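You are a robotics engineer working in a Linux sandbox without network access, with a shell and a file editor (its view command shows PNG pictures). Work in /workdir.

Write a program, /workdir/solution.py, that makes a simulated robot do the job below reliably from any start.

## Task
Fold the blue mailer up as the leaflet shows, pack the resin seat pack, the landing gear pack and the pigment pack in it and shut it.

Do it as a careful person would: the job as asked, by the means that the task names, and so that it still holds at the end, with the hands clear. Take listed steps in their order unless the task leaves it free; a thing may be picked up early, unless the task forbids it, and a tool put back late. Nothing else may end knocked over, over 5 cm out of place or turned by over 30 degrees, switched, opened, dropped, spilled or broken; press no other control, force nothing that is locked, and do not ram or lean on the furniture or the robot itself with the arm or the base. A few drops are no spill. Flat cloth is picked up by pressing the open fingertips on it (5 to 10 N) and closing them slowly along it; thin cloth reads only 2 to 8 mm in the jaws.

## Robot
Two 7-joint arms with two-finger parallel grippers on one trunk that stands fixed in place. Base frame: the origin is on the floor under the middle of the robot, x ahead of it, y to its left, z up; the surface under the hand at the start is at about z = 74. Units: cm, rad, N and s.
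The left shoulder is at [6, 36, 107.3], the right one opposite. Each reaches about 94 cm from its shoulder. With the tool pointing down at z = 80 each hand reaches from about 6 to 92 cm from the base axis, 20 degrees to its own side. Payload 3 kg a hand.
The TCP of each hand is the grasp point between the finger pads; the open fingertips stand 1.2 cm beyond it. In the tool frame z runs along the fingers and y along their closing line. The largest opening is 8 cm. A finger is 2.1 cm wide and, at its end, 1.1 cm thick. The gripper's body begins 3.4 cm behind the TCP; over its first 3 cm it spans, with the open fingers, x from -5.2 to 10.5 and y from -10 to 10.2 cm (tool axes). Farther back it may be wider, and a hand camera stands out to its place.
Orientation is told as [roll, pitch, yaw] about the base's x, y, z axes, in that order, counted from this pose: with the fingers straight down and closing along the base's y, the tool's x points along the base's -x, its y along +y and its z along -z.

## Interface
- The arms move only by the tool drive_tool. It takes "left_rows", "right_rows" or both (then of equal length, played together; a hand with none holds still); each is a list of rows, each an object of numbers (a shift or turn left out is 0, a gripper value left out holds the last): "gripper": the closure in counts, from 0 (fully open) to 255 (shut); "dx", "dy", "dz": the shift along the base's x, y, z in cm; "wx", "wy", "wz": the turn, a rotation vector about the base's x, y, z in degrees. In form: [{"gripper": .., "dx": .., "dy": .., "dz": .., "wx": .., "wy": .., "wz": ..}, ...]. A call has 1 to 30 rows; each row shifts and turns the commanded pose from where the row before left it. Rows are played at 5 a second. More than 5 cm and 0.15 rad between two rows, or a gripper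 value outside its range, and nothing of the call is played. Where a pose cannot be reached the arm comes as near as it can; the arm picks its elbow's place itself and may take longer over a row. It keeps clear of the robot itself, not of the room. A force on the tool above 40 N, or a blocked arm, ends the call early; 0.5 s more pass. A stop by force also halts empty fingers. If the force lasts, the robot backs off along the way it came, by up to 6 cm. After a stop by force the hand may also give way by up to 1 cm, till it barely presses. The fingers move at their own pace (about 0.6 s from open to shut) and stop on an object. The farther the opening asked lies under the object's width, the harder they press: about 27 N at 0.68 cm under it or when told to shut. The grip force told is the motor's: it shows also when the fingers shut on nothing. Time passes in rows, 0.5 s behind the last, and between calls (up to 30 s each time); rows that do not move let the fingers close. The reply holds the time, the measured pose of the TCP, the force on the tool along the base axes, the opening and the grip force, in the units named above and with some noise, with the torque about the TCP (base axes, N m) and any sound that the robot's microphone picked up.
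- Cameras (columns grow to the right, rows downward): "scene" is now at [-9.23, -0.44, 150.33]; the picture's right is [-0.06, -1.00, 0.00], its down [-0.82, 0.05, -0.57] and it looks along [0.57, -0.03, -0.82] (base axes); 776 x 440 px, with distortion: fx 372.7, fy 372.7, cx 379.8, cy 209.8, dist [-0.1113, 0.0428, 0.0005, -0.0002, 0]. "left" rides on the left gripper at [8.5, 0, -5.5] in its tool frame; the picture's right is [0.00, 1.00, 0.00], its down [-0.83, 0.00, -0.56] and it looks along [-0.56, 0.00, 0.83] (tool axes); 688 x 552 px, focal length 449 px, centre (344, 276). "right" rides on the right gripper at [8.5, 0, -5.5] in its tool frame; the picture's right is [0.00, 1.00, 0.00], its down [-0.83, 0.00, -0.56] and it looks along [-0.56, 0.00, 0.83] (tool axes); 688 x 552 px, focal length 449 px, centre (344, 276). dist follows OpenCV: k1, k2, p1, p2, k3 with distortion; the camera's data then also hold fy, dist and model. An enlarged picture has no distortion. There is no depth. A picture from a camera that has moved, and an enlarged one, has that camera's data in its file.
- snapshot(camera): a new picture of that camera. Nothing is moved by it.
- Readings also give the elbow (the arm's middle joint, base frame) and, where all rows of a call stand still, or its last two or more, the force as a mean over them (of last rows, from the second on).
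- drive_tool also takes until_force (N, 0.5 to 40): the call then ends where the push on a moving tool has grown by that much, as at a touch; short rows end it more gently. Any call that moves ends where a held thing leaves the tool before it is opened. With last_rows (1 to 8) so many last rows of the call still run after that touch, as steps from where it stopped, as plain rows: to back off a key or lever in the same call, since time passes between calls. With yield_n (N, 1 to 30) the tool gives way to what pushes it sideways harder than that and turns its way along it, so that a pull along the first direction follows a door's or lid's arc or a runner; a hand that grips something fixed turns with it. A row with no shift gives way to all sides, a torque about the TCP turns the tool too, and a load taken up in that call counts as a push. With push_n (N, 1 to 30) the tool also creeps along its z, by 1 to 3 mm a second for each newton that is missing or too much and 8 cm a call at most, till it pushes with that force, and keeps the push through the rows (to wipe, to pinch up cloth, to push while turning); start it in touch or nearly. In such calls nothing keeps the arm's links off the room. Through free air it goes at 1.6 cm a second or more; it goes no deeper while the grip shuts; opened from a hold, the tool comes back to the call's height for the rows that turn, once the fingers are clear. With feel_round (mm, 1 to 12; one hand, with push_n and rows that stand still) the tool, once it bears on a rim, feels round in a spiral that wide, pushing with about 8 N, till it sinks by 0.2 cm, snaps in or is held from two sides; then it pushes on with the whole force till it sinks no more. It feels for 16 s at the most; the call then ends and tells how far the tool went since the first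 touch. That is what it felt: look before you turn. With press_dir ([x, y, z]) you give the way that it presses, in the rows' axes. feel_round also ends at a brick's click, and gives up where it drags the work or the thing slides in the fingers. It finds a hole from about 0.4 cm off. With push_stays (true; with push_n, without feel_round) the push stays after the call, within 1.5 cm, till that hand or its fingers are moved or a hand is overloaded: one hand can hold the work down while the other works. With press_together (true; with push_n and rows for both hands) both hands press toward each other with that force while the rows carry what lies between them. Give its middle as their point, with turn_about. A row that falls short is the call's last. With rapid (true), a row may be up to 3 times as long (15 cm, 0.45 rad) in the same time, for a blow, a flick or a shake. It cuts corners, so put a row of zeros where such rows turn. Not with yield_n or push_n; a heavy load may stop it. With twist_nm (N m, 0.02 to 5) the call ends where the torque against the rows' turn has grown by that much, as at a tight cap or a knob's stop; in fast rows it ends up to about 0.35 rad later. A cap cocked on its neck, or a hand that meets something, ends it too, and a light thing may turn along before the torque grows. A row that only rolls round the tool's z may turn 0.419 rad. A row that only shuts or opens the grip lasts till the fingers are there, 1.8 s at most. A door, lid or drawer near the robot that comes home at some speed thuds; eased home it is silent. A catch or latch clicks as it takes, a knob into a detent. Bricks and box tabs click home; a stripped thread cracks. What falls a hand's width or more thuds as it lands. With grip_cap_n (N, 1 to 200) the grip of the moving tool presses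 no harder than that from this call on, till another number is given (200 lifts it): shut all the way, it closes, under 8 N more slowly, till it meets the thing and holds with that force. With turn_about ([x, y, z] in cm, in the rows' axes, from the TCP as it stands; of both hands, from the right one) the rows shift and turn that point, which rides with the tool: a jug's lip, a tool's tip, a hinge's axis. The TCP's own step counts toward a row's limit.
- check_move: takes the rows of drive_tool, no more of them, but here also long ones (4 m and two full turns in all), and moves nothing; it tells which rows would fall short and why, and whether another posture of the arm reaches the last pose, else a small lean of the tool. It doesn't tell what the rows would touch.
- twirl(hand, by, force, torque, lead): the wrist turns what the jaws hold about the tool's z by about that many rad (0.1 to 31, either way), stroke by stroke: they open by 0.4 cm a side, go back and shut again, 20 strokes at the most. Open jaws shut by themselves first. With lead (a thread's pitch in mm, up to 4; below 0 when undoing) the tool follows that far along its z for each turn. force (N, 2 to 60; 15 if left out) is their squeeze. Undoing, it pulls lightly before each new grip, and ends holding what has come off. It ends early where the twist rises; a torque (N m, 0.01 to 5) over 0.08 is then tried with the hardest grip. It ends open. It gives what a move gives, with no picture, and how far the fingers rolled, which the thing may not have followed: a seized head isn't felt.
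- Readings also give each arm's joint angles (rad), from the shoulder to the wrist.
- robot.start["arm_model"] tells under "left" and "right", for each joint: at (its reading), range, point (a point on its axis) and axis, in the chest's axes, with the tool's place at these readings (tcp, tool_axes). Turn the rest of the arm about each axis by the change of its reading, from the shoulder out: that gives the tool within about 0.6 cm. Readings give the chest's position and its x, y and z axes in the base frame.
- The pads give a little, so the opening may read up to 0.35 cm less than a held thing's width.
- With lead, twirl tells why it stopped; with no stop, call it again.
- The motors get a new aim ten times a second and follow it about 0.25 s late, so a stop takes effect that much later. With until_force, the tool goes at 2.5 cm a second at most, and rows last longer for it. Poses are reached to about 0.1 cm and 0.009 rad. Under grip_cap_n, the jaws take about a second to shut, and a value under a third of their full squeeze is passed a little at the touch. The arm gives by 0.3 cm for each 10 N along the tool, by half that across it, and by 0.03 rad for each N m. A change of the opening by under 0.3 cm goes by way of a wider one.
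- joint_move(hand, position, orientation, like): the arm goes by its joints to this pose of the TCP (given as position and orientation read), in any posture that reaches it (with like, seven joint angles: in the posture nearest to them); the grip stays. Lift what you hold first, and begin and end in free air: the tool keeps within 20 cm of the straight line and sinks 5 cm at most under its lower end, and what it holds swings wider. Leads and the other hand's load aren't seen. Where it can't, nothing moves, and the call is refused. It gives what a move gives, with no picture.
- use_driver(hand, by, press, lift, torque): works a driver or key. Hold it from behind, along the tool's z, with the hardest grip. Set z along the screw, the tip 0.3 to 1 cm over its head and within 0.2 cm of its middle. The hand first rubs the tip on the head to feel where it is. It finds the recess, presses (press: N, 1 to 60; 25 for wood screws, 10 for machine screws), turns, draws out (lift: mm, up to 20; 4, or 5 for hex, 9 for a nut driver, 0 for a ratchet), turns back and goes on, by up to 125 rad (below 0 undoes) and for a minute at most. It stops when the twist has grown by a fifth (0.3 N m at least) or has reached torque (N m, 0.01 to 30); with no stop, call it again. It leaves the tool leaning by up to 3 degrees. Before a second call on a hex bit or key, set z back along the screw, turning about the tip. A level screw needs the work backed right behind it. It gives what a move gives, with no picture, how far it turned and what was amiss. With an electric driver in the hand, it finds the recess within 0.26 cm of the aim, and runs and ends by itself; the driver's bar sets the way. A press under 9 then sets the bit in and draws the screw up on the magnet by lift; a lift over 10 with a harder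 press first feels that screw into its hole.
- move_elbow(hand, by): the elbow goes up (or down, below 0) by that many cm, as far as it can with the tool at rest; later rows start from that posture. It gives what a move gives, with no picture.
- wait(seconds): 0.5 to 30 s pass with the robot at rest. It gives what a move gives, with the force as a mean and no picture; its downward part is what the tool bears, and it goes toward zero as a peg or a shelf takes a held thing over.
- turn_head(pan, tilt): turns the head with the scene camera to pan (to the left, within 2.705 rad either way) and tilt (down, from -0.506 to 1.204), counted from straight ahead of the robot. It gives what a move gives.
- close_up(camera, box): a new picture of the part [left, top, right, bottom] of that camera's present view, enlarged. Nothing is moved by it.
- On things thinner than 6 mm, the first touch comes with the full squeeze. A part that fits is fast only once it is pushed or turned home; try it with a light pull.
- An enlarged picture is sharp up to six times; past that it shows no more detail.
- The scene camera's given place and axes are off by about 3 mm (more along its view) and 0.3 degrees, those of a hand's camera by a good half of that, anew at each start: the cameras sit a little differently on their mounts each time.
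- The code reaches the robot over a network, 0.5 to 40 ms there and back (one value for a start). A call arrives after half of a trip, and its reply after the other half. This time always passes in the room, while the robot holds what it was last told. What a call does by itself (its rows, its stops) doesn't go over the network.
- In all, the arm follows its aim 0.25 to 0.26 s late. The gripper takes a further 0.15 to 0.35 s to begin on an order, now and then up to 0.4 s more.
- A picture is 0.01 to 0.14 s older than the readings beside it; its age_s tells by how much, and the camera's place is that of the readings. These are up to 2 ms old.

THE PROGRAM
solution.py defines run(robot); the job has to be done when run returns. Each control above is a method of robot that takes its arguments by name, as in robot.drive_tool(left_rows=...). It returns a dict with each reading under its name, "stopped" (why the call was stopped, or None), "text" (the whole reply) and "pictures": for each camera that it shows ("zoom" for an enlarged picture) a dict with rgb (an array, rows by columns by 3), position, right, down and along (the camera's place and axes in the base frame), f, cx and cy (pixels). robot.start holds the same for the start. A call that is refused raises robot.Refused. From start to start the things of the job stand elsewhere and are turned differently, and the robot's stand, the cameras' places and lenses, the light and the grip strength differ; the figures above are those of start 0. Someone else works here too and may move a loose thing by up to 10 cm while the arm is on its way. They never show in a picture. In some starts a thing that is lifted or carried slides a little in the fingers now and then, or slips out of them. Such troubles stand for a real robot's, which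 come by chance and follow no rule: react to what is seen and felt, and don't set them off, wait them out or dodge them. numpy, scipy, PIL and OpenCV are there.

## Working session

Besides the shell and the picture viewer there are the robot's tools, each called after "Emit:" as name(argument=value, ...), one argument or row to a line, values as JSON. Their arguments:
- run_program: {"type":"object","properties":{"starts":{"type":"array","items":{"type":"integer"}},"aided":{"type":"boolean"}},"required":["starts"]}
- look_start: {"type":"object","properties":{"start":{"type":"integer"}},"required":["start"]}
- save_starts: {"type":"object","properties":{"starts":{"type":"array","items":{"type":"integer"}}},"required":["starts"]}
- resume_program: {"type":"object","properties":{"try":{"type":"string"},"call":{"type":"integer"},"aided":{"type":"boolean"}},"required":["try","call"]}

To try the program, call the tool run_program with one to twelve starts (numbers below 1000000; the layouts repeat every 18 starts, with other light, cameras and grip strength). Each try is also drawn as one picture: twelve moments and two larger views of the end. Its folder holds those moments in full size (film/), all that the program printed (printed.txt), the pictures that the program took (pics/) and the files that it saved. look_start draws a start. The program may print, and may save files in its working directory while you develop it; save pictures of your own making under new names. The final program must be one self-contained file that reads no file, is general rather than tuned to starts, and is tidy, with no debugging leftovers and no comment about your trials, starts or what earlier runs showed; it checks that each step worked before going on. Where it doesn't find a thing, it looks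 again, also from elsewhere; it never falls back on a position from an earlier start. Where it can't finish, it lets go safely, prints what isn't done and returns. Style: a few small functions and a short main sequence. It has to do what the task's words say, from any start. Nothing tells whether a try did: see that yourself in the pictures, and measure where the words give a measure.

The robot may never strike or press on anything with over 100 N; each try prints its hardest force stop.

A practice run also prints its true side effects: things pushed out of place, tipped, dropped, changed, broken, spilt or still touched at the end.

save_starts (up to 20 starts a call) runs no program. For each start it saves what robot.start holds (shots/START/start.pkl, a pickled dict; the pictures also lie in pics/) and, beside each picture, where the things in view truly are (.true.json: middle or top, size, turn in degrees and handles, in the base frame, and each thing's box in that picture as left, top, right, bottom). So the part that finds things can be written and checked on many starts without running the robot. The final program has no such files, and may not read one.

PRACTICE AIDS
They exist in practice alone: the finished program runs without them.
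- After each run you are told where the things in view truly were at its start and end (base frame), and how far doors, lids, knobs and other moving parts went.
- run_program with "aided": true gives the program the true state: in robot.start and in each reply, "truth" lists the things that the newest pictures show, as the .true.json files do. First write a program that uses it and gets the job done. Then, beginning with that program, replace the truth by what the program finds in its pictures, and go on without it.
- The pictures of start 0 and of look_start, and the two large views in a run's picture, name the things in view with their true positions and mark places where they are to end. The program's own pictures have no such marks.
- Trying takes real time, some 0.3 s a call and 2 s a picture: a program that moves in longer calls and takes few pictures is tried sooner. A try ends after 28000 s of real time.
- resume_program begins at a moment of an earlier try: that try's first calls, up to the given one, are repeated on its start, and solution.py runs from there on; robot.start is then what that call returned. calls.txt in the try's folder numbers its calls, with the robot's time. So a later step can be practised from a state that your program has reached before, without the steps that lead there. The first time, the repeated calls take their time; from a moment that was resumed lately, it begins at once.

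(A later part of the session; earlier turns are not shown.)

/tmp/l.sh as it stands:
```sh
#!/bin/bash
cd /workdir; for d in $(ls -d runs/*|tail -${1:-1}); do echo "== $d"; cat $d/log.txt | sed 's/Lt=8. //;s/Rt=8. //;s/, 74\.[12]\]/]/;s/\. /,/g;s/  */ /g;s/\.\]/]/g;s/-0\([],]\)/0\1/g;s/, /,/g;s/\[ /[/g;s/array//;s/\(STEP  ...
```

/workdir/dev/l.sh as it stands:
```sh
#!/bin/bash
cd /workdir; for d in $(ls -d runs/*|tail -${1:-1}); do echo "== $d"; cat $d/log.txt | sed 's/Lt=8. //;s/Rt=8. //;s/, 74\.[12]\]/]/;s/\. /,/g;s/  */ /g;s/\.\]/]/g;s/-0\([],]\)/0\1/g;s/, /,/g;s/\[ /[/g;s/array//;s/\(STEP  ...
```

```bash
cd /workdir; /tmp/l.sh 8 > /tmp/all.txt; wc /tmp/all.txt; for n in 29 31; do awk -v s="== runs/103_start$n" '/^==/{p=($0==s);next} p' /tmp/all.txt | awk '/STEP form the right/{p=1} p' | cut -c1-900 | head -50; echo ======; done
```

```text
 1182 12658 74073 /tmp/all.txt
215 STEP form the right side 
220 find 0 [53.77 33.73 12.31] 0.95 ('err',([0.07,-0.27,0.31]))
226 carried | B=85 F=90 Li=88 Lt=92 | [52.6,31.4] -86.0 0 w 3.97 3.97 e67
229 find 0 [52.74 31.17 4.34] 0.96 ('err',([0.14,-0.23,0.34]))
229 card? (0,-19,0.3) [-2.74]
239 be start | F=90 Li=88 Lt=91 Rbe=-14 | [52.8,31.5] -85.0 0 FL [-1,-1,14] w 0.26 7.99 e68
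241 be170 | B=83 F=90 Li=90 Lt=90 Rbe=161 | [53.0,31.5] -85.0 0 FL [2,-2,14] FR [-5,1,2] w 0.26 0.91 e68
246 be out | B=83 F=90 Li=93 Rfe=-10 | [52.9,31.5] -85.0 0 FL [1,0,13] w 0.26 7.97 e68
248 card? (5.5,-12,2.7) [1.54]
251 ear150 | B=83 F=90 Li=94 Rbe=96 Rfe=150 | [52.9,31.5] -85.0 0 FL [1,0,15] w 0.26 4.98 e68
255 ear pinched | B=83 F=90 Li=94 Rbe=96 Rfe=172 | [52.8,31.3,74.4] -87.0 2 FL [-7,0,14] FR [5,2,1] w 0.31 0.66 e68
260 lifted | B=83 F=90 Li=94 | [52.7,31.5,75.7] -86.0 8 w 0.27 0.02 e68
263 down | B=83 F=90 Li=94 Rfe=102 Ri=4 Ro=10 Rt=5 | [52.8,31.5] -85.0 0 FL [1,2,13] w 0.27 0.02 e68
266 side87 | B=83 F=90 Li=94 Rbe=96 Rfe=102 Ri=6 Ro=81 Rt=6 | [52.8,31.5] -85.0 0 FL [1,2,13] w 0.27 0.02 e68
268 turned | B=83 F=90 Li=94 Rbe=96 Rfe=102 Ri=5 Ro=84 Rt=6 | [52.8,31.5] -85.0 0 FL [0,2,13] w 0.27 0.02 e68
271 rolled | B=83 F=90 Li=94 Rbe=93 Rfe=95 Ri=63 | [52.8,31.4] -85.0 0 FL [0,2,14] FR [0,1,2] w 0.27 4.41 e68
279 borne | B=83 F=90 Li=94 Ri=84 Ro=89 | [52.8,31.2] -86.0 0 FL [0,-3,14] FR [-2,5,7] w 0.27 2.25 e68
284 borne | B=83 F=90 Li=94 Ri=105 Rt=75 | [52.9,31.3] -86.0 0 FL [1,-1,13] FR [-3,-6,19] w 0.27 0.91 e68
287 HEARD click
289 borne | B=83 F=90 Li=94 Rfe=91 Ri=91 | [52.8,31.3] -86.0 0 FL [1,0,12] FR [-8,-11,28] w 0.27 1.00 e68
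290 [0.34 0.11 1.66 -0.12 0.11 0.07] time: 525.7
left_position: [47.21,37.14,78.81]
left_orientation: [0.0,-0.611,-1.496]
left_force: [0.6,-0.3,14.1]
left_mean force: [0.23,-0.39,13.8]
left_ft_torque: [0.04,-0.07,0.08]
left_width: 0.27
left_gripper_force: 34.8
left_joint angles: [-1.78,1.386,1.161,2.498,-1.203,0.805,-1.108]
left_elbow: [6.68,68.35,109.9]
right_position: [52.9,21.78,76.72]
right_orientation: [-0.002,-0.002,0.077]
right_force: [0.2,0.0,-0.4]
right_mean force: [0.32,0.18,0.54]
right_ft_torque: [0.02,0.02,0.02]
right_width: 3.02
right_gripper_force: 0.1
right_joint angles: [0.867,1.03,0.03,1.26,-0.038,0.852,0.831]
right_elbow: [25.98,-11.63,116.31]
right joints allow a turn about the tool's z of: [1.396,-4.887]
chest position: [-0.01,-0.0,107.3]
chest axes: [[1.0,0.0,0.0002],[0.0,1.0,0.0002],[-0.0002,-0.0002,1.0]]
head pan,tilt: [0.08,0.869]
290 TROUBLE the right hand fell short of its pose
291 trouble | B=84 F=90 Li=94 Ri=91 | [52.8,31.3] -86.0 0 FL [1,0,14] w 0.27 3.02 e68
295 [-0.18 -0.04 -1.77 0.11 0.12 0,] time: 531.9
left_position: [46.76,42.29,85.53]
left_orientation: [0.002,-0.611,-1.496]
left_force: [-0.1,-0.5,-0.2]
left_ft_torque: [0.0,0.01,0.03]
======
211 STEP form the right side 
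216 find 0 [53.99 33.92 11.5 ] 0.97 ('err',([0.19,-0.18,0.5 ]))
222 carried | B=84 F=90 Li=91 | [48.1,31.1] -86.0 0 w 3.98 3.97 e66
225 find 0 [48.23 30.95 3.92] 0.96 ('err',([0.13,-0.15,-0.08]))
225 card? (0,-19,0.3) [-2.68]
235 be start | F=90 Li=91 Rbe=-16 | [48.3,31.2] -86.0 0 FL [0,0,14] w 0.23 7.94 e68
237 be170 | B=83 F=90 Li=91 Rbe=160 lid=-10 | [48.5,31.2] -85.0 0 FL [2,-2,15] FR [-4,1,0] w 0.23 1.01 e68
243 be out | F=90 Li=93 Rbe=95 | [48.4,31.2] -86.0 0 FL [1,-1,14] w 0.23 7.99 e68
245 card? (5.5,-12,2.7) [1.49]
248 ear150 | B=83 F=90 Li=93 Rbe=95 Rfe=151 | [48.4,31.2] -86.0 0 FL [0,0,14] w 0.23 4.98 e68
252 ear pinched | B=83 F=90 Li=93 Rbe=95 Rfe=172 | [48.2,31.0,74.3] -87.0 2 FL [-7,0,14] FR [3,0,0] w 0.24 0.67 e68
257 lifted | B=83 F=90 Li=93 | [48.3,31.3,75.8] -86.0 8 w 0.23 0.00 Rsing e68
260 down | B=83 F=90 Li=93 Rfe=102 Ri=4 Ro=9 Rt=5 | [48.4,31.1] -86.0 0 FL [-1,2,13] FR [0,-2,0] w 0.23 0.00 Rsing e68
263 side87 | B=83 F=90 Li=93 Rbe=95 Rfe=102 Ri=6 Ro=81 Rt=7 | [48.3,31.1] -86.0 0 FL [0,-1,14] w 0.23 0.00 e68
265 turned | B=83 F=90 Li=93 Rbe=95 Rfe=102 Ri=5 Ro=84 Rt=6 | [48.3,31.1] -86.0 0 FL [0,1,15] w 0.23 0.00 e68
268 rolled | B=83 F=89 Li=93 Rbe=92 Rfe=94 Ri=64 | [48.3,31.1] -86.0 0 FL [2,0,14] w 0.23 4.40 e68
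276 borne | B=83 F=89 Li=93 Ri=84 Ro=89 | [48.3,30.9] -87.0 0 FL [1,-3,14] FR [0,6,7] w 0.23 2.25 e68
281 borne | B=83 F=89 Li=94 Ri=108 Rt=72 | [48.4,31.0] -86.0 0 FL [1,-1,14] FR [-4,-6,20] w 0.23 0.90 e68
284 HEARD click
287 borne | B=83 F=89 Li=94 Rfe=91 Ri=91 | [48.4,31.1] -86.0 0 FL [2,-1,12] FR [-6,-7,27] w 0.23 1.09 e68
288 [0.1 0.09 1.67 -0.38 -0.31 0.1 ] time: 517.4
left_position: [42.74,36.93,78.68]
left_orientation: [0.01,-0.611,-1.508]
left_force: [1.3,0.1,13.7]
left_mean force: [0.5,-0.61,14.38]
left_ft_torque: [0.07,-0.1,0.05]
left_width: 0.23
left_gripper_force: 37.2
left_joint angles: [-1.911,1.374,1.131,2.618,-1.274,0.808,-1.117]
left_elbow: [2.39,68.31,110.07]
right_position: [48.08,21.55,76.73]
right_orientation: [0.005,-0.007,0.07]
right_force: [0.4,-0.6,0.1]
right_mean force: [0.0,0.29,0.47]
right_ft_torque: [0.02,0.02,-0.03]
right_width: 2.98
right_gripper_force: 0.0
right_joint angles: [0.892,0.922,0.058,1.471,-0.07,0.742,0.909]
right_elbow: [24.62,-12.29,119.81]
right joints allow a turn about the tool's z of: [1.571,-4.887]
chest position: [0.0,-0.01,107.31]
chest axes: [[1.0,0.0,0.0002],[0.0,1.0,0.0002],[-0.0002,-0.0002,1.0]]
head pan,tilt: [0.079,0.867]
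288 TROUBLE the right hand fell short of its pose
289 trouble | B=83 F=89 Li=94 Ri=92 | [48.4,31.1] -86.0 0 FL [1,0,14] w 0.23 2.98 e68
293 [-0.05 -0.14 -1.81 0.48 0.55 0,] time: 524.4
left_position: [42.36,42.11,85.59]
left_orientation: [0.002,-0.611,-1.503]
left_force: [-0.5,0.1,0.2]
left_ft_torque: [-0.03,0.02,-0.01]
======
```

```bash
cd /workdir; ls runs/103_start29; sed -n 270,296p runs/103_start29/calls.txt | cut -c1-400; grep -n "^2[789]" runs/103_start29/log.txt | cut -c1-250
```

```text
calls.txt
film
film.png
log.txt
pics
printed.txt
solution.py
270 502.5 s drive_tool
271 502.5 s snapshot
272 503.9 s drive_tool
273 505.2 s drive_tool
274 506.4 s drive_tool
275 507.9 s drive_tool
276 509.0 s drive_tool
277 510.2 s drive_tool
278 511.3 s drive_tool
279 511.3 s snapshot
280 513.1 s drive_tool
281 514.2 s drive_tool
282 515.5 s drive_tool
283 516.6 s drive_tool
284 516.7 s snapshot
285 519.7 s drive_tool
286 520.8 s drive_tool
287 522.1 s drive_tool
288 523.3 s drive_tool
289 523.3 s snapshot
290 525.7 s drive_tool
291 525.8 s snapshot
292 527.3 s drive_tool
293 528.4 s drive_tool
294 530.2 s drive_tool
295 531.9 s drive_tool
296 536.5 s drive_tool
10:29 find 0 [55.08 20.95  1.86] 0.98 ('err', array([ 0.08, -0.05, -0.14]))
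84:271 rolled | B=83 F=90 Li=94 Lo=90 Rbe=93 Rfe=95 Ri=63 Ro=90 Rt=89 | [52.8, 31.4, 74.1] -85.0 0 FL [-0.  2. 14.] FR [0. 1. 2.] w 0.27 4.41 e68
85:279 borne | B=83 F=90 Li=94 Lo=90 Rbe=89 Rfe=89 Ri=84 Ro=89 Rt=83 | [52.8, 31.2, 74.1] -86.0 0 FL [ 0. -3. 14.] FR [-2.  5.  7.] w 0.27 2.25 e68
86:284 borne | B=83 F=90 Li=94 Lo=90 Rbe=90 Rfe=90 Ri=105 Ro=90 Rt=75 | [52.9, 31.3, 74.1] -86.0 0 FL [ 1. -1. 13.] FR [-3. -6. 19.] w 0.27 0.91 e68
87:287 HEARD click
88:289 borne | B=83 F=90 Li=94 Lo=90 Rbe=90 Rfe=91 Ri=91 Ro=90 Rt=88 | [52.8, 31.3, 74.1] -86.0 0 FL [ 1.  0. 12.] FR [ -8. -11.  28.] w 0.27 1.00 e68
89:290 [ 0.34  0.11  1.66 -0.12  0.11  0.07] time: 525.7
112:290 TROUBLE the right hand fell short of its pose
113:291 trouble | B=84 F=90 Li=94 Lo=90 Rbe=90 Rfe=90 Ri=91 Ro=90 Rt=88 | [52.8, 31.3, 74.2] -86.0 0 FL [ 1. -0. 14.] FR [ 0.  0. -0.] w 0.27 3.02 e68
114:295 [-0.18 -0.04 -1.77  0.11  0.12  0.  ] time: 531.9
```

```bash
cd /workdir; grep -n "^==\|borne\|HEARD\|TROUBLE\| shut \|\] time" /tmp/all.txt | cut -c1-170
```

```text
1:== runs/103_start10
63:197 borne | B=84 F=89 Li=77 Lo=89 | [53.5,34.2] -78.0 0 FL [-2,-4,10] FR [0,5,9] w 2.25 0.27 e56
64:200 HEARD click
65:202 borne | B=84 F=89 Li=96 | [53.5,34.1] -78.0 0 FL [-3,5,20] FR [0,2,10] w 0.95 0.27 e56
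66:207 shut | F=90 Li=94 | [53.5,34.1] -78.0 0 FR [0,0,9] w 3.03 0.27 e52
83:276 borne | B=83 F=90 Li=96 Ri=88 Ro=89 | [52.3,31.2] -87.0 0 FL [1,-5,13] FR [-1,4,7] w 0.25 2.23 e68
84:279 HEARD click
85:282 borne | B=83 F=90 Li=96 Ri=98 | [52.4,31.3] -86.0 0 FL [0,-2,13] FR [-6,-6,21] w 0.25 0.96 e68
86:285 shut | B=83 F=90 Li=96 Ri=96 | [52.4,31.3] -86.0 0 FL [0,-2,14] w 0.25 3.05 e68
140:455 STEP shut the lid 
150:== runs/103_start24
214:198 borne | B=84 F=89 Li=80 Lo=89 | [53.6,34.3] -78.0 0 FL [0,-5,7] FR [0,4,11] w 2.29 0.27 e56
215:201 HEARD click
216:203 borne | B=84 F=89 Li=96 | [53.6,34.2] -78.0 0 FL [-5,4,20] FR [0,3,12] w 0.92 0.27 e56
217:208 shut | F=89 Li=94 | [53.6,34.2] -78.0 0 FR [-1,2,12] w 3.02 0.27 e52
234:275 borne | B=83 F=90 Li=96 Ri=84 Ro=89 | [48.2,31.1] -86.0 0 FL [2,-3,11] FR [-3,6,8] w 0.28 2.35 e68
235:280 borne | B=83 F=90 Li=96 Ri=110 Rt=69 | [48.3,31.2] -86.0 0 FL [1,-2,11] FR [-5,-5,20] w 0.28 0.98 e68
236:283 HEARD click
237:285 borne | B=83 F=90 Li=96 Rbe=91 Rfe=91 Ri=93 | [48.2,31.2] -86.0 0 FL [2,-1,10] FR [-8,-10,26] w 0.28 1.08 e68
238:288 shut | B=83 F=90 Li=96 Ri=94 | [48.2,31.2] -86.0 0 FL [0,0,11] w 0.28 3.00 e68
292:454 STEP shut the lid 
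303:== runs/103_start26
365:193 borne | B=83 F=90 Li=78 Lo=89 Rfe=-7 | [58.0,34.1] -78.0 0 FL [0,-7,8] FR [0,4,12] w 2.26 0.24 e56
366:197 HEARD click
367:199 borne | B=83 F=89 Li=99 Rfe=-7 | [58.1,34.1] -78.0 0 FL [-3,4,24] FR [0,2,12] w 0.94 0.24 e57
368:204 shut | F=90 Li=97 Rfe=-7 | [58.1,34.1] -78.0 0 FR [1,-1,12] w 3.03 0.24 e54
385:272 borne | B=82 F=90 Li=99 Ri=89 Ro=89 | [57.7,31.2] -86.0 0 FL [0,-2,16] FR [-1,4,7] w 0.28 2.20 e68
386:277 borne | B=82 F=89 Li=99 Ri=107 Rt=73 | [57.7,31.3] -86.0 0 FL [2,-1,14] FR [-6,-6,21] w 0.28 0.89 e68
387:280 HEARD click
388:282 [0.01 0.28 1.73 -0.19 -0.53 0.06] time: 515.4
411:282 TROUBLE the right hand fell short of its pose
413:287 [-0.12 -0.22 -1.85 0.61 0.28 0,] time: 523.7
436:292 TROUBLE the right side is half rolled and cannot be taken up again
440:296 TROUBLE the right side is half rolled and cannot be taken up again
444:300 TROUBLE the right side is half rolled and cannot be taken up again
446:== runs/103_start29
510:200 borne | B=84 F=89 Li=91 Lo=89 Lt=78 Rfe=-10 | [53.6,34.1] -78.0 0 FL [-2,-2,9] FR [1,4,9] w 2.23 0.28 e56
511:204 borne | B=84 F=89 Li=107 Lt=73 Rfe=-10 | [53.6,34.1] -78.0 0 FL [-4,2,20] FR [1,3,9] w 0.90 0.28 e56
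512:205 HEARD click
513:208 borne | B=85 F=89 Li=87 Lt=93 Rfe=-10 | [53.7,34.0] -78.0 0 FL [-6,0,26] FR [2,2,9] w 0.94 0.28 e56
514:213 shut | F=90 Li=88 Lt=92 Rfe=-10 | [53.7,34.0] -78.0 0 FR [0,2,9] w 2.93 0.28 e51
531:279 borne | B=83 F=90 Li=94 Ri=84 Ro=89 | [52.8,31.2] -86.0 0 FL [0,-3,14] FR [-2,5,7] w 0.27 2.25 e68
532:284 borne | B=83 F=90 Li=94 Ri=105 Rt=75 | [52.9,31.3] -86.0 0 FL [1,-1,13] FR [-3,-6,19] w 0.27 0.91 e68
533:287 HEARD click
534:289 borne | B=83 F=90 Li=94 Rfe=91 Ri=91 | [52.8,31.3] -86.0 0 FL [1,0,12] FR [-8,-11,28] w 0.27 1.00 e68
535:290 [0.34 0.11 1.66 -0.12 0.11 0.07] time: 525.7
558:290 TROUBLE the right hand fell short of its pose
560:295 [-0.18 -0.04 -1.77 0.11 0.12 0,] time: 531.9
583:300 TROUBLE the right side is half rolled and cannot be taken up again
587:304 TROUBLE the right side is half rolled and cannot be taken up again
591:308 TROUBLE the right side is half rolled and cannot be taken up again
593:== runs/103_start31
656:195 borne | B=83 F=89 Li=76 Lo=89 | [53.8,34.3] -78.0 0 FL [0,-4,9] FR [1,3,9] w 2.30 0.30 e57
657:199 borne | B=83 F=89 Li=108 Lt=72 | [53.8,34.2] -79.0 0 FL [-4,6,20] FR [0,1,9] w 0.87 0.30 e56
658:202 HEARD click
659:204 borne | B=84 F=89 Lfe=91 Li=91 | [53.8,34.1] -79.0 0 FL [-7,6,29] FR [1,0,9] w 0.97 0.30 e56
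660:209 shut | F=90 Li=91 | [53.8,34.1] -79.0 0 FR [0,-2,10] w 2.94 0.30 e53
677:276 borne | B=83 F=89 Li=93 Ri=84 Ro=89 | [48.3,30.9] -87.0 0 FL [1,-3,14] FR [0,6,7] w 0.23 2.25 e68
678:281 borne | B=83 F=89 Li=94 Ri=108 Rt=72 | [48.4,31.0] -86.0 0 FL [1,-1,14] FR [-4,-6,20] w 0.23 0.90 e68
679:284 HEARD click
680:287 borne | B=83 F=89 Li=94 Rfe=91 Ri=91 | [48.4,31.1] -86.0 0 FL [2,-1,12] FR [-6,-7,27] w 0.23 1.09 e68
681:288 [0.1 0.09 1.67 -0.38 -0.31 0.1 ] time: 517.4
704:288 TROUBLE the right hand fell short of its pose
706:293 [-0.05 -0.14 -1.81 0.48 0.55 0,] time: 524.4
729:298 TROUBLE the right side is half rolled and cannot be taken up again
733:302 TROUBLE the right side is half rolled and cannot be taken up again
737:306 TROUBLE the right side is half rolled and cannot be taken up again
739:== runs/103_start33
803:201 borne | B=84 F=89 Li=87 Lo=89 Rfe=-4 | [57.8,34.2] -78.0 0 FL [0,-3,7] FR [1,0,13] w 2.24 0.23 e56
804:205 borne | B=84 F=89 Li=109 Lt=71 Rfe=-4 | [57.9,34.1] -78.0 0 FL [-4,6,21] FR [1,0,10] w 0.89 0.23 e56
805:206 HEARD click
806:210 borne | B=84 F=89 Li=88 Lt=92 Rfe=-3 | [57.9,34.1] -78.0 0 FL [-10,7,33] FR [2,0,10] w 0.89 0.23 e56
807:215 shut | F=90 Li=88 Lt=91 Rfe=-3 | [57.8,34.1] -78.0 0 FR [1,0,13] w 3.02 0.23 e53
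824:281 borne | B=83 F=90 Li=93 Ri=87 Ro=89 | [57.7,31.2] -86.0 0 FL [1,-4,13] FR [-4,5,8] w 0.26 2.24 e68
825:286 borne | B=83 F=90 Li=93 Ri=108 Rt=72 | [57.7,31.2] -86.0 0 FL [2,-3,12] FR [-4,-4,19] w 0.26 0.94 e68
829:294 HEARD click
830:296 [0.11 0.2 1.59 -0.38 -0.31 0.18] time: 532.4
853:296 TROUBLE the right hand fell short of its pose
855:304 [-0.21 -0.11 -1.68 0.4 0.4 -0.23] time: 549.2
876:304 TROUBLE the right hand fell short of its pose
880:310 TROUBLE the right side is half rolled and cannot be taken up again
884:314 TROUBLE the right side is half rolled and cannot be taken up again
886:== runs/103_start34
949:196 borne | B=85 F=89 Li=80 Lo=89 Rfe=-9 | [53.6,34.4] -77.0 0 FL [2,-7,8] FR [0,7,8] w 2.27 0.26 e56
950:200 borne | B=85 F=89 Li=110 Lt=69 Rfe=-9 | [53.7,34.3] -77.0 0 FL [-4,0,19] FR [2,6,9] w 0.98 0.26 e56
951:203 HEARD click
952:205 borne | B=85 F=90 Li=87 Lt=94 Rfe=-9 | [53.7,34.2] -78.0 0 FL [-2,-1,28] FR [1,2,9] w 0.95 0.25 e56
953:210 shut | F=90 Li=87 Lt=92 Rfe=-9 | [53.7,34.2] -77.0 0 FR [0,1,11] w 2.97 0.25 e52
970:277 borne | B=83 F=90 Li=93 Ri=78 Ro=89 | [52.5,30.7] -86.0 0 FL [0,-2,14] FR [-4,0,8] w 0.27 2.23 e68
971:280 HEARD click
972:283 borne | B=83 F=90 Li=93 Ri=93 | [52.6,30.8] -85.0 0 FL [1,0,13] FR [-4,-10,20] w 0.27 0.95 e68
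973:286 shut | B=83 F=90 Li=93 Ri=92 | [52.5,30.8] -86.0 0 FL [-1,1,13] w 0.27 3.05 e68
1027:453 STEP shut the lid 
1038:== runs/103_start35
1101:199 borne | B=84 F=90 Li=70 Lo=89 Lt=92 | [53.7,34.7] -78.0 0 FL [1,-4,7] FR [0,2,11] w 2.39 0.29 e56
1102:202 HEARD click
1103:204 borne | B=84 F=89 Li=93 | [53.8,34.6] -79.0 0 FL [-6,5,20] FR [0,0,11] w 0.95 0.29 e56
1104:209 shut | F=90 Li=92 | [53.8,34.6] -79.0 0 FR [0,-1,11] w 3.05 0.29 e52
1121:275 borne | B=83 F=89 Li=94 Ri=79 Ro=89 | [48.2,31.1] -86.0 0 FL [1,-3,8] FR [-4,4,7] w 0.26 2.30 e68
1122:280 borne | B=83 F=89 Li=94 Ri=110 Rt=69 | [48.3,31.3] -86.0 0 FL [1,0,8] FR [-3,-7,21] w 0.26 0.98 e68
1123:283 HEARD click
1124:284 borne | B=83 F=89 Li=94 Rfe=91 Ri=92 | [48.3,31.3] -86.0 0 FL [1,0,7] FR [-4,-8,28] w 0.26 1.11 e68
1125:285 [0.12 0.27 1.61 -0.1 -0.18 0.05] time: 507.7
1148:285 TROUBLE the right hand fell short of its pose
1150:290 [-0.01 0.12 -1.87 0,-0.06 -0.06] time: 513.5
1173:295 TROUBLE the right side is half rolled and cannot be taken up again
1177:299 TROUBLE the right side is half rolled and cannot be taken up again
1181:303 TROUBLE the right side is half rolled and cannot be taken up again
```

```bash
cd /workdir; awk -v s="== runs/103_start34" '/^==/{p=($0==s);next} p' /tmp/all.txt | cut -c1-150; cat runs/103_start34/printed.txt | tail -5
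```

```text
0 STEP find the mailer 
6 find 22 [64.99 12.28 36.77] 0.98 ('err',([0.19,-0.72,-0.23]))
13 find 0 [64.99 12.35 36.84] 0.99 ('err',([0.19,-0.65,-0.16]))
13 cal [-0.19 -0.06 0.25 0.17 0.15 -0.18 -0.11 -0.28 0.16 0.08 -0.49 0.14] ('err',([-0.03,0.19,-0.27])) ['0.98','1.00','0.99']
13 edge 44.5
13 STEP raise the lid 
14 find 0 [64.77 13.16 36.77] 0.98 ('err',([-0.03,0.16,-0.23]))
19 tips down | | [64.8,13.0] -53.0 0 w 0.04 0.00 e48
24 slid | | [54.9,21.0] -88.0 0 FL [1,-2,3] w 0.04 0.00 e52
30 find 0 [54.82 21.11 2.25] 0.97 ('err',([0.02,0.11,0.25]))
35 tips down | | [54.8,21.0] -88.0 0 w 0.04 0.00 e53
39 slid | | [50.5,21.1] -90.0 0 FR [0,-1,2] w 0.04 0.00 e52
45 find 0 [50.51 21.16 -0.11] 0.96 ('err',([0.01,0.06,-0.11]))
55 held | F=-2 | [50.6,21.2] -90.0 0 FR [-4,-7,24] w 0.04 6.60 e52
57 rocked | F=-8 | [50.5,21.2,75.2] -90.0 9 FR [-1,2,7] w 0.04 6.62 e52
59 under | F=-8 Lw=-2 | [50.4,21.1,75.2] -91.0 9 FR [-1,-1,7] w 0.04 6.62 e51
61 down | B=9 F=-2 lid=7 | [50.6,21.1] -91.0 0 FR [-7,-2,23] w 0.04 6.52 e51
64 lid up | B=89 F=-2 flap=2 lid=9 | [50.7,21.1] -91.0 0 FR [-4,-3,22] w 0.04 6.53 e57
66 lid rest | B=46 F=-2 | [50.7,21.1] -91.0 0 FR [-3,-2,22] w 0.04 6.53 e55
73 find 0 [50.67 21.07 -1.2 ] 0.96 ('err',([-0.03,0.07,-0.2 ]))
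73 lid angle 46
73 STEP fold the front wall 
74 find 0 [50.67 21.1 -1.21] 0.96 ('err',([-0.03,0.1 ,-0.21]))
83 held | B=46 | [50.7,21.0] -91.0 0 FL [0,-1,24] w 0.04 8.02 e52
86 [-4.7 2,9.8]
87 [-5,3.1 13.1]
89 front over | B=44 F=145 Lfe=-24 Rfe=-24 | [51.1,20.8] -88.0 0 FL [4,-3,24] FR [-4,2,11] w 0.04 8.01 Rsing e52
91 front back | B=44 F=86 | [51.1,20.8] -88.0 0 FL [3,-3,23] w 0.04 8.02 e52
97 find 0 [51.2 21.18 1.68] 0.98 ('err',([0,,0.08,-0.32]))
97 card? (-8.2,-5,2.2) [1.32 1.36]
97 STEP fold the back wall 
98 find 0 [51.21 21.18 1.67] 0.97 ('err',([0.01,0.08,-0.33]))
104 carried | B=43 F=84 | [53.4,34.1] -77.0 0 w 0.04 3.98 e55
107 find 0 [53.43 34.22 12.45] 0.98 ('err',([0.03,0.12,-0.55]))
119 behind | B=43 F=84 | [53.5,34.2] -77.0 0 FR [-5,-4,26] w 0.04 6.37 e51
121 back132 | B=127 F=84 lid=7 | [53.4,34.2] -77.0 0 FL [1,0,2] FR [-5,-4,26] w 0.04 6.41 e55
123 slid | B=134 F=84 | [53.4,34.2] -77.0 0 FL [1,1,4] FR [-6,-5,27] w 0.04 6.41 e55
124 [3.5 -1.3 5.2]
125 [3.4 -0.1 6.5]
126 [2.1 -0.5 9.5]
127 [3.6 0.1 11.5]
129 pressed | B=146 F=84 Lbe=-24 Rbe=-24 | [53.4,34.2] -77.0 0 FL [3,0,9] FR [-4,-4,26] w 0.04 6.37 e56
131 back rest | B=87 F=84 | [53.4,34.2] -77.0 0 FR [-4,-3,23] w 0.04 6.37 e53
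138 be start | | [53.4,34.2] -77.0 0 FR [-5,-3,26] w 7.97 6.37 e68
140 be170 | B=61 F=84 Lbe=172 | [53.5,34.2] -77.0 0 FR [-5,-4,26] w 0.99 6.37 Lsing e49
146 be out | Lbe=102 | [53.5,34.2] -77.0 0 FR [-4,-4,26] w 7.89 6.37 e67
151 find 0 [53.51 34.29 12.58] 0.99 ('err',([0.01,0.09,-0.42]))
151 lid angle 64
151 card? (5.9,12,2.7) [2.14]
151 STEP form the left side 
152 find 0 [53.5 34.31 12.59] 0.99 ('err',([0,,0.11,-0.41]))
152 card? (0,19,0.3) [-2.72]
161 ear150 | B=68 F=86 Lbe=102 Lfe=152 | [53.8,34.1] -78.0 0 FR [-2,0,13] w 5.02 0.25 e68
165 ear pinched | B=68 F=85 Lbe=102 Lfe=172 | [53.6,34.3] -76.0 0 FL [5,1,1] FR [-5,-2,14] w 0.67 0.25 e68
171 lid pushed | B=90 F=86 Rfe=-10 flap=9 lid=8 | [53.5,34.3,74.3] -76.0 1 FL [4,1,-1] FR [-5,-3,12] w 0.00 0.26 e61
173 lid stands | B=87 F=86 Lfe=102 Rfe=-9 | [53.8,34.2] -77.0 0 FR [-1,0,12] w 0.00 0.25 e63
176 lifted | B=86 F=81 Rfe=-9 Ro=4 | [53.6,33.9,76.4] -77.0 9 w 0.00 0.25 e66
179 down | B=85 F=86 Lfe=102 Li=5 Lo=9 Lt=6 Rfe=-9 | [53.8,34.1] -77.0 0 FR [-1,-3,12] w 0.00 0.25 e66
181 side87 | B=85 F=86 Lbe=102 Lfe=102 Li=6 Lo=81 Lt=7 Rfe=-9 | [53.8,34.2] -77.0 0 FR [-1,-2,11] w 0.00 0.25 e62
183 turned | B=85 F=85 Lbe=102 Lfe=102 Li=5 Lo=84 Lt=6 Rfe=-9 | [53.8,34.2] -77.0 0 FL [0,0,2] FR [-1,1,11] w 0.00 0.25 e61
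187 rolled | B=85 F=89 Li=56 Lo=89 Lt=94 Rfe=-9 | [53.8,34.2] -77.0 0 FL [0,-2,0] FR [0,-3,13] w 4.43 0.25 e55
189 stopped in row 2 (left hand): the held thing left the tool; the commanded pose is now the [-0.1 -0.5 0.5] [0.7 0.4 1.3]
196 borne | B=85 F=89 Li=80 Lo=89 Rfe=-9 | [53.6,34.4] -77.0 0 FL [2,-7,8] FR [0,7,8] w 2.27 0.26 e56
200 borne | B=85 F=89 Li=110 Lt=69 Rfe=-9 | [53.7,34.3] -77.0 0 FL [-4,0,19] FR [2,6,9] w 0.98 0.26 e56
203 HEARD click
205 borne | B=85 F=90 Li=87 Lt=94 Rfe=-9 | [53.7,34.2] -78.0 0 FL [-2,-1,28] FR [1,2,9] w 0.95 0.25 e56
210 shut | F=90 Li=87 Lt=92 Rfe=-9 | [53.7,34.2] -77.0 0 FR [0,1,11] w 2.97 0.25 e52
212 STEP form the right side 
217 find 0 [53.74 34.14 12.77] 0.96 ('err',([0.04,0.04,-0.23]))
223 carried | B=85 F=90 Li=87 Lt=92 | [52.4,31.0] -86.0 0 w 3.98 3.95 e67
226 find 0 [52.51 30.98 4.15] 0.96 ('err',([0.11,-0.02,0.15]))
226 card? (0,-19,0.3) [-2.76]
236 be start | F=90 Li=87 Lt=92 | [52.5,30.9] -86.0 0 FL [1,1,14] w 0.25 8.01 e68
238 be170 | B=83 F=90 Li=89 Lt=90 Rbe=162 | [52.7,30.9] -85.0 0 FL [1,-1,13] FR [-5,0,0] w 0.25 0.93 e68
244 be out | F=90 Li=93 Rbe=97 Rfe=-9 | [52.6,30.8] -86.0 0 FL [0,1,14] w 0.25 7.91 e68
246 card? (5.5,-12,2.7) [1.61]
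249 ear150 | B=83 F=90 Li=93 Rbe=97 Rfe=154 | [52.6,30.9] -86.0 0 FL [1,0,12] w 0.25 5.05 e68
253 ear pinched | B=83 F=90 Li=93 Rbe=97 Rfe=172 | [52.4,30.7,74.3] -87.0 2 FL [-6,1,14] FR [3,2,0] w 0.28 0.77 e68
258 lifted | B=83 F=90 Li=93 | [52.4,31.0,75.9] -86.0 8 w 0.27 0.01 e68
261 down | B=83 F=90 Li=93 Rfe=101 Ri=5 Ro=11 Rt=6 | [52.5,30.8] -85.0 0 FL [-2,0,14] FR [-1,-2,-1] w 0.27 0.01 e68
264 side87 | B=83 F=90 Li=93 Rbe=96 Rfe=101 Ri=6 Ro=83 Rt=7 | [52.5,30.8] -85.0 0 FL [0,0,14] w 0.27 0.01 e68
266 turned | B=83 F=90 Li=93 Rbe=96 Rfe=101 Ri=4 Ro=86 Rt=5 | [52.5,30.8] -86.0 0 FL [-1,1,14] w 0.27 0.01 e68
269 rolled | B=83 F=90 Li=93 Rbe=94 Rfe=97 Ri=60 | [52.5,30.8] -86.0 0 FL [0,0,15] FR [-1,1,2] w 0.27 4.40 e68
277 borne | B=83 F=90 Li=93 Ri=78 Ro=89 | [52.5,30.7] -86.0 0 FL [0,-2,14] FR [-4,0,8] w 0.27 2.23 e68
280 HEARD click
283 borne | B=83 F=90 Li=93 Ri=93 | [52.6,30.8] -85.0 0 FL [1,0,13] FR [-4,-10,20] w 0.27 0.95 e68
286 shut | B=83 F=90 Li=93 Ri=92 | [52.5,30.8] -86.0 0 FL [-1,1,13] w 0.27 3.05 e68
291 formed | Li=93 Ri=92 | [52.5,30.8] -86.0 0 w 3.96 3.05 e67
291 STEP pack the resin seat pack 
296 find 0 [52.58 30.86 4.31] 0.81 ('err',([0.08,0.06,0.31]))
302 carried | B=83 F=90 Li=93 Ri=92 | [52.4,18.8] -76.0 0 w 3.98 3.05 e68
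305 find 0 [52.43 18.88 13.68] 0.69 ('err',([0.03,0.08,-0.32]))
308 pack 9 [60.77 -14.79 65.33] [60.84 -14.9 66.66] ('err',([0.07,0.21,0.33]))
310 pack 3.5 [60.78 -14.79 64.59] [60.77 -14.79 65.33] ('err',([0.08,0.21,-0.41]))
313 picked | B=83 F=90 Ri=92 | [52.4,18.8] -76.0 0 w 3.98 3.84 e56
315 over box | B=83 F=90 Li=93 Ri=92 | [52.4,18.8] -76.0 0 w 3.98 3.84 e56
317 in box | B=83 F=90 Li=93 Ri=92 | [52.4,18.8] -76.0 0 w 3.98 3.84 e56
320 stowed | B=83 F=90 Li=93 Ri=92 | [52.4,18.8] -76.0 0 w 3.98 4.64 e56
322 packed? [0.26 4.8 0,]
322 STEP pack the landing gear pack 
325 find 0 [52.44 18.85 13.74] 0.69 ('err',([0.04,0.05,-0.26]))
328 pack 9 [67.41 -17.46 68.23] [67.59 -17.6 68.01] ('err',([0.11,0.24,0.23]))
330 pack 3.5 [67.46 -17.49 67.99] [67.41 -17.46 68.23] ('err',([0.16,0.21,-0.01]))
335 picked | Ri=92 | [52.4,18.8] -76.0 0 w 3.98 3.50 e56
337 over box | B=83 F=90 Li=93 Ri=92 | [52.4,18.8] -76.0 0 w 3.98 3.50 e56
339 in box | B=83 F=90 Li=93 Ri=92 | [52.4,18.8] -76.0 0 w 3.98 3.50 e56
342 stowed | B=83 F=90 Li=93 Ri=92 | [52.4,18.8] -76.0 0 FR [0,0,-2] w 3.98 4.21 e56
344 packed? [0.52 -5,0,]
344 STEP pack the pigment pack 
347 find 0 [52.43 18.89 13.67] 0.69 ('err',([0.03,0.09,-0.33]))
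350 pack 9 [74.33 -19.51 71.38] [74.42 -20.37 72.37] ('err',([0.33,0.89,0.38]))
352 pack 3.5 [74.35 -19.27 71.15] [74.33 -19.51 71.38] ('err',([0.35,1.13,0.15]))
357 picked | Ri=92 | [52.4,18.8] -76.0 0 w 3.98 4.08 e56
359 over box | B=83 F=90 Li=93 Ri=92 | [52.4,18.8] -76.0 0 w 3.98 4.08 e56
361 in box | B=83 F=90 Li=93 Ri=92 | [52.4,18.8] -76.0 0 w 3.98 4.08 e56
364 stowed | B=83 F=90 Li=93 Ri=92 | [52.4,18.8] -76.0 0 w 3.98 4.78 e56
366 packed? [-0.31 -0.08 0,]
366 STEP fold the flap 
369 find 0 [52.43 18.9 13.68] 0.70 ('err',([0.03,0.1 ,-0.32]))
376 over flap | B=83 F=90 Ri=92 | [52.5,18.8] -76.0 0 FL [1,1,2] FR [-1,-1,13] w 4.95 0.28 e53
379 flap bent | B=83 F=90 Ri=92 flap=32 | [52.5,18.8] -76.0 0 FL [-2,1,11] FR [1,-1,11] w 0.24 0.28 e49
381 opened | B=83 F=90 Ri=92 flap=22 lid=3 | [52.5,18.8] -76.0 0 FL [-1,1,5] FR [0,-1,13] w 7.97 0.28 e49
383 palm leant | B=83 F=90 Ri=92 flap=115 lid=-2 | [52.5,18.8] -76.0 0 FL [0,-1,2] FR [0,0,12] w 7.97 0.28 e49
386 flap free | B=83 F=90 Ri=92 flap=66 | [52.5,18.8] -76.0 0 FR [0,0,12] w 7.97 0.28 e52
393 find 0 [52.57 18.95 13.65] 0.71 ('err',([0.07,0.15,-0.35]))
393 card? (7.4,-5,18.7) [2.23 2.23 2.22]
393 STEP fold the left wing 
394 find 0 [52.56 18.93 13.77] 0.70 ('err',([0.06,0.13,-0.23]))
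400 carried | B=83 F=90 Li=94 flap=66 | [52.4,29.8] -97.0 0 w 3.99 3.99 e67
403 find 0 [52.41 29.89 -7.54] 0.91 ('err',([0.01,0.09,-0.54]))
411 behind wing | B=83 F=90 Ri=92 | [52.4,29.7] -97.0 0 FR [-3,-2,12] w 0.00 0.26 Rsing e62
414 wing 90 | B=86 F=90 Li=94 Lw=86 Ri=92 flap=66 lid=2 | [52.5,29.6] -98.0 0 FR [-2,0,12] w 0.00 0.26 Rsing e63
417 wing 135 | B=83 F=90 Li=94 Lw=135 flap=66 lid=-2 | [52.6,29.6] -98.0 0 FR [1,1,10] w 4.24 0.27 Rsing e63
422 wing free | B=86 F=90 Li=94 Lw=93 | [52.5,29.6] -97.0 0 FR [-2,-2,12] w 4.96 0.26 Rsing e63
424 STEP fold the right wing 
429 find 0 [52.53 29.82 -7.53] 0.83 ('err',([0.03,0.22,-0.53]))
436 behind wing | B=86 F=90 Li=94 Lw=93 | [52.5,29.7] -98.0 0 FL [-1,1,12] w 0.88 0.01 e57
440 wing 90 | F=90 Li=94 Lw=94 Ri=92 Rw=88 flap=66 | [52.4,29.7,74.3] -98.0 1 FL [-1,2,10] FR [2,-3,0] w 0.88 0.01 e57
445 wing 135 | F=90 Li=94 Lw=93 Ri=92 Rw=140 flap=65 lid=-3 | [52.6,29.8] -97.0 0 FL [0,0,11] w 0.88 4.17 e57
450 wing free | B=83 F=90 Li=94 Lw=93 Rw=94 | [52.5,29.8] -98.0 0 FL [0,1,11] w 0.88 5.01 e57
453 STEP shut the lid 
458 find 0 [52.57 29.9 -7.56] 0.85 ('err',([0.07,0.1 ,0.44]))
460 over corner | B=83 F=90 Li=94 Lw=93 Rw=94 flap=65 | [52.5,29.8] -98.0 0 w 4.39 5.01 e51
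462 stopped in row 23 (left hand): the held thing left the tool; the commanded pose is now the [0.3 -0.3 0.8] [-0.3 0.6 0,]
465 lid 87 | B=91 F=89 Li=94 Lw=93 Rw=94 flap=94 lid=85 | [52.0,29.9] -97.0 0 w 4.38 5.01 e60
471 lid pressed | B=91 F=89 Li=94 Lw=93 Rw=94 flap=88 lid=91 | [52.0,29.9] -97.0 0 FL [-3,1,10] w 4.32 5.01 e60
473 lifted | B=91 F=89 Li=94 Lw=93 Rw=94 flap=88 lid=91 | [52.0,29.9] -97.0 0 w 4.39 5.01 e60
485 lid down | B=91 F=89 Li=94 Lw=93 Rw=94 flap=88 lid=91 | [52.0,29.9] -97.0 0 FL [1,0,11] w 0.00 5.01 e60
488 lifted | B=91 F=89 Li=94 Lw=93 Rw=94 flap=88 lid=91 | [52.0,29.9] -97.0 0 w 0.00 5.01 e60
491 find 0 [51.87 30,-7.75] 0.90 ('err',([-0.13,0.1 ,-0.75]))
493 shut? [0.68 0.69 -2.6 ]
The mailer is folded, packed and shut.
```

```bash
cd /workdir; grep -n "^==\|sing\| j[1-7] \|shut?\|lid down\|Relbow\|stopped\|force on\|blocked" /tmp/all.txt | cut -c1-170 | head -90
```

```text
1:== runs/103_start10
28:88 front over | B=44 F=146 Lfe=-28 Rfe=-28 | [50.9,20.4] -90.0 0 FL [4,-4,23] FR [-3,3,11] w 0.01 7.97 Rsing e52
46:139 be170 | B=62 F=84 Lbe=172 | [53.6,34.1] -78.0 0 FR [-2,-3,24] w 0.99 6.38 Lsing e48
130:412 behind wing | B=83 F=90 Li=96 Ri=96 | [52.4,30.0] -97.0 0 FR [0,-2,14] w 0.00 0.25 Rsing e62
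131:416 wing 90 | F=91 Li=96 Lw=90 Ri=96 flap=66 | [52.5,30.0,74.3] -97.0 1 FL [2,2,-1] FR [-4,-3,14] w 0.00 0.25 Rsing e63
132:421 wing 135 | F=90 Li=96 Lw=135 Ri=96 flap=66 lid=-2 | [52.6,29.9] -98.0 0 FL [0,2,0] FR [-2,-1,14] w 4.20 0.25 Rsing e63
133:426 wing free | B=85 F=90 Li=96 Lw=94 Ri=96 | [52.5,30.0] -97.0 0 FR [-1,0,14] w 4.97 0.25 Rsing e64
146:484 lid down | B=91 F=89 Li=96 Lw=94 Rw=95 flap=88 lid=91 | [51.8,29.7] -97.0 0 FL [-3,2,11] w 0.00 4.95 e60
149:492 shut? [0.58 1.26 -2.57]
150:== runs/103_start24
197:141 be170 | B=58 F=83 Lbe=172 | [53.5,34.1] -78.0 0 FL [-2,0,0] FR [-3,-2,24] w 0.92 6.40 Lsing e48
229:257 lifted | B=82 F=90 Li=96 | [48.0,31.3,75.7] -86.0 8 w 0.28 0.00 Rsing e68
230:260 down | B=82 F=90 Li=96 Rfe=101 Ri=5 Ro=10 Rt=5 | [48.2,31.3] -86.0 0 FL [-1,0,12] w 0.28 0.00 Rsing e68
242:304 carried | B=83 F=90 Li=96 Ri=94 | [48.9,19.2] -76.0 0 w 3.98 3.00 L j4 0.12 e60
282:412 behind wing | B=83 F=90 Ri=94 | [48.1,30.2] -97.0 0 FR [0,-1,12] w 0.00 0.30 Rsing e63
283:415 wing 90 | B=87 F=90 Li=96 Lw=92 Ri=94 flap=66 lid=2 | [48.2,30.2] -98.0 1 FL [3,4,-1] FR [-4,-3,12] w 0.00 0.30 Rsing e64
284:418 wing 135 | B=83 F=90 Li=96 Lw=139 flap=66 lid=-3 | [48.3,30.2] -98.0 0 FR [-1,-2,13] w 4.19 0.30 Rsing e64
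285:423 wing free | B=83 F=90 Li=96 Lw=94 | [48.2,30.2] -97.0 0 FR [-3,-4,12] w 4.98 0.30 Rsing e64
295:463 stopped in row 23 (left hand): the held thing left the tool; the commanded pose is now the [-0.4 0.5 0.4] [1.2 -0.4 0.6]
299:484 lid down | B=91 F=89 Li=97 Lw=93 Rw=93 flap=88 lid=91 | [48.4,30.0] -98.0 0 FL [1,2,11] w 0.02 4.97 e60
302:492 shut? [0.36 0.59 -2.51]
303:== runs/103_start26
330:89 front over | B=44 F=144 Lfe=-20 Rfe=-20 | [56.1,20.0] -88.0 0 FL [3,-2,26] FR [-4,2,11] w 0.01 7.97 Rsing e51
348:140 be170 | B=62 F=83 Lbe=172 Rfe=-8 | [57.9,34.1] -78.0 0 FR [-4,-1,24] w 0.96 6.39 Lsing e48
380:251 lifted | B=82 F=90 Li=99 | [57.6,31.4,75.7] -86.0 8 w 0.28 0.01 L j2 0.24 e68
446:== runs/103_start29
473:89 front over | B=44 F=145 Lfe=-25 Rfe=-25 | [51.1,20.7] -88.0 0 FL [3,-2,26] FR [-4,0,12] w 0.00 8.00 Rsing e52
492:141 be170 | B=61 F=84 Lbe=172 Rbe=-15 | [53.5,34.1] -78.0 0 FR [-6,-3,28] w 0.94 6.37 Lsing e48
509:194 stopped in row 1 (left hand): the held thing left the tool; the commanded pose is now the [1.2 -1,-0.2] [-0.3 1.4 0,]
593:== runs/103_start31
639:142 be170 | B=62 F=83 Lbe=172 Rbe=-16 Ro=-2 | [53.7,34.1] -78.0 0 FR [-5,-3,25] w 0.94 6.40 Lsing e48
672:257 lifted | B=83 F=90 Li=93 | [48.3,31.3,75.8] -86.0 8 w 0.23 0.00 Rsing e68
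673:260 down | B=83 F=90 Li=93 Rfe=102 Ri=4 Ro=9 Rt=5 | [48.4,31.1] -86.0 0 FL [-1,2,13] FR [0,-2,0] w 0.23 0.00 Rsing e68
739:== runs/103_start33
766:89 front over | B=44 F=142 Lfe=-16 Rfe=-16 | [56.2,20.3] -88.0 0 FL [5,-2,21] FR [-2,3,12] w 0.00 7.90 Rsing e51
785:141 be170 | B=60 F=84 Lbe=172 Rfe=-4 | [57.6,34.1] -78.0 0 FR [-4,-2,24] w 0.90 6.36 Lsing e48
802:195 stopped in row 1 (left hand): the held thing left the tool; the commanded pose is now the [-0.3 0.8 0.8] [0.7 -1.1 0.4]
819:263 lifted | B=83 F=90 Li=93 | [57.5,31.5,75.7] -86.0 8 w 0.26 0.02 L j2 0.24 e68
826:288 stopped in row 3 (right hand): the held thing left the tool; the commanded pose is now the [0.6 -1.7 0.6] [-0.6 0.5 1.2]
827:289 stopped in row 2 (right hand): the held thing left the tool; the commanded pose is now the [0,0.3 0.4] [-1,0,1.1]
828:290 stopped in row 1 (right hand): the held thing left the tool; the commanded pose is now the [0.6 0.4 1,] [-0.7 0.1 0.7]
886:== runs/103_start34
913:89 front over | B=44 F=145 Lfe=-24 Rfe=-24 | [51.1,20.8] -88.0 0 FL [4,-3,24] FR [-4,2,11] w 0.04 8.01 Rsing e52
931:140 be170 | B=61 F=84 Lbe=172 | [53.5,34.2] -77.0 0 FR [-5,-4,26] w 0.99 6.37 Lsing e49
948:189 stopped in row 2 (left hand): the held thing left the tool; the commanded pose is now the [-0.1 -0.5 0.5] [0.7 0.4 1.3]
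1017:411 behind wing | B=83 F=90 Ri=92 | [52.4,29.7] -97.0 0 FR [-3,-2,12] w 0.00 0.26 Rsing e62
1018:414 wing 90 | B=86 F=90 Li=94 Lw=86 Ri=92 flap=66 lid=2 | [52.5,29.6] -98.0 0 FR [-2,0,12] w 0.00 0.26 Rsing e63
1019:417 wing 135 | B=83 F=90 Li=94 Lw=135 flap=66 lid=-2 | [52.6,29.6] -98.0 0 FR [1,1,10] w 4.24 0.27 Rsing e63
1020:422 wing free | B=86 F=90 Li=94 Lw=93 | [52.5,29.6] -97.0 0 FR [-2,-2,12] w 4.96 0.26 Rsing e63
1030:462 stopped in row 23 (left hand): the held thing left the tool; the commanded pose is now the [0.3 -0.3 0.8] [-0.3 0.6 0,]
1034:485 lid down | B=91 F=89 Li=94 Lw=93 Rw=94 flap=88 lid=91 | [52.0,29.9] -97.0 0 FL [1,0,11] w 0.00 5.01 e60
1037:493 shut? [0.68 0.69 -2.6 ]
1038:== runs/103_start35
1084:142 be170 | B=62 F=84 Lbe=172 | [53.6,34.6] -78.0 0 FL [-2,0,0] FR [-5,-2,25] w 1.04 6.37 Lsing e49
1116:257 lifted | B=83 F=89 Li=94 | [48.2,31.3,75.8] -86.0 8 w 0.26 0.03 Rsing e67
1117:260 down | B=83 F=90 Li=94 Rfe=101 Ri=5 Ro=10 Rt=5 | [48.3,31.3] -86.0 0 FL [1,-1,8] w 0.26 0.03 Rsing e67
```

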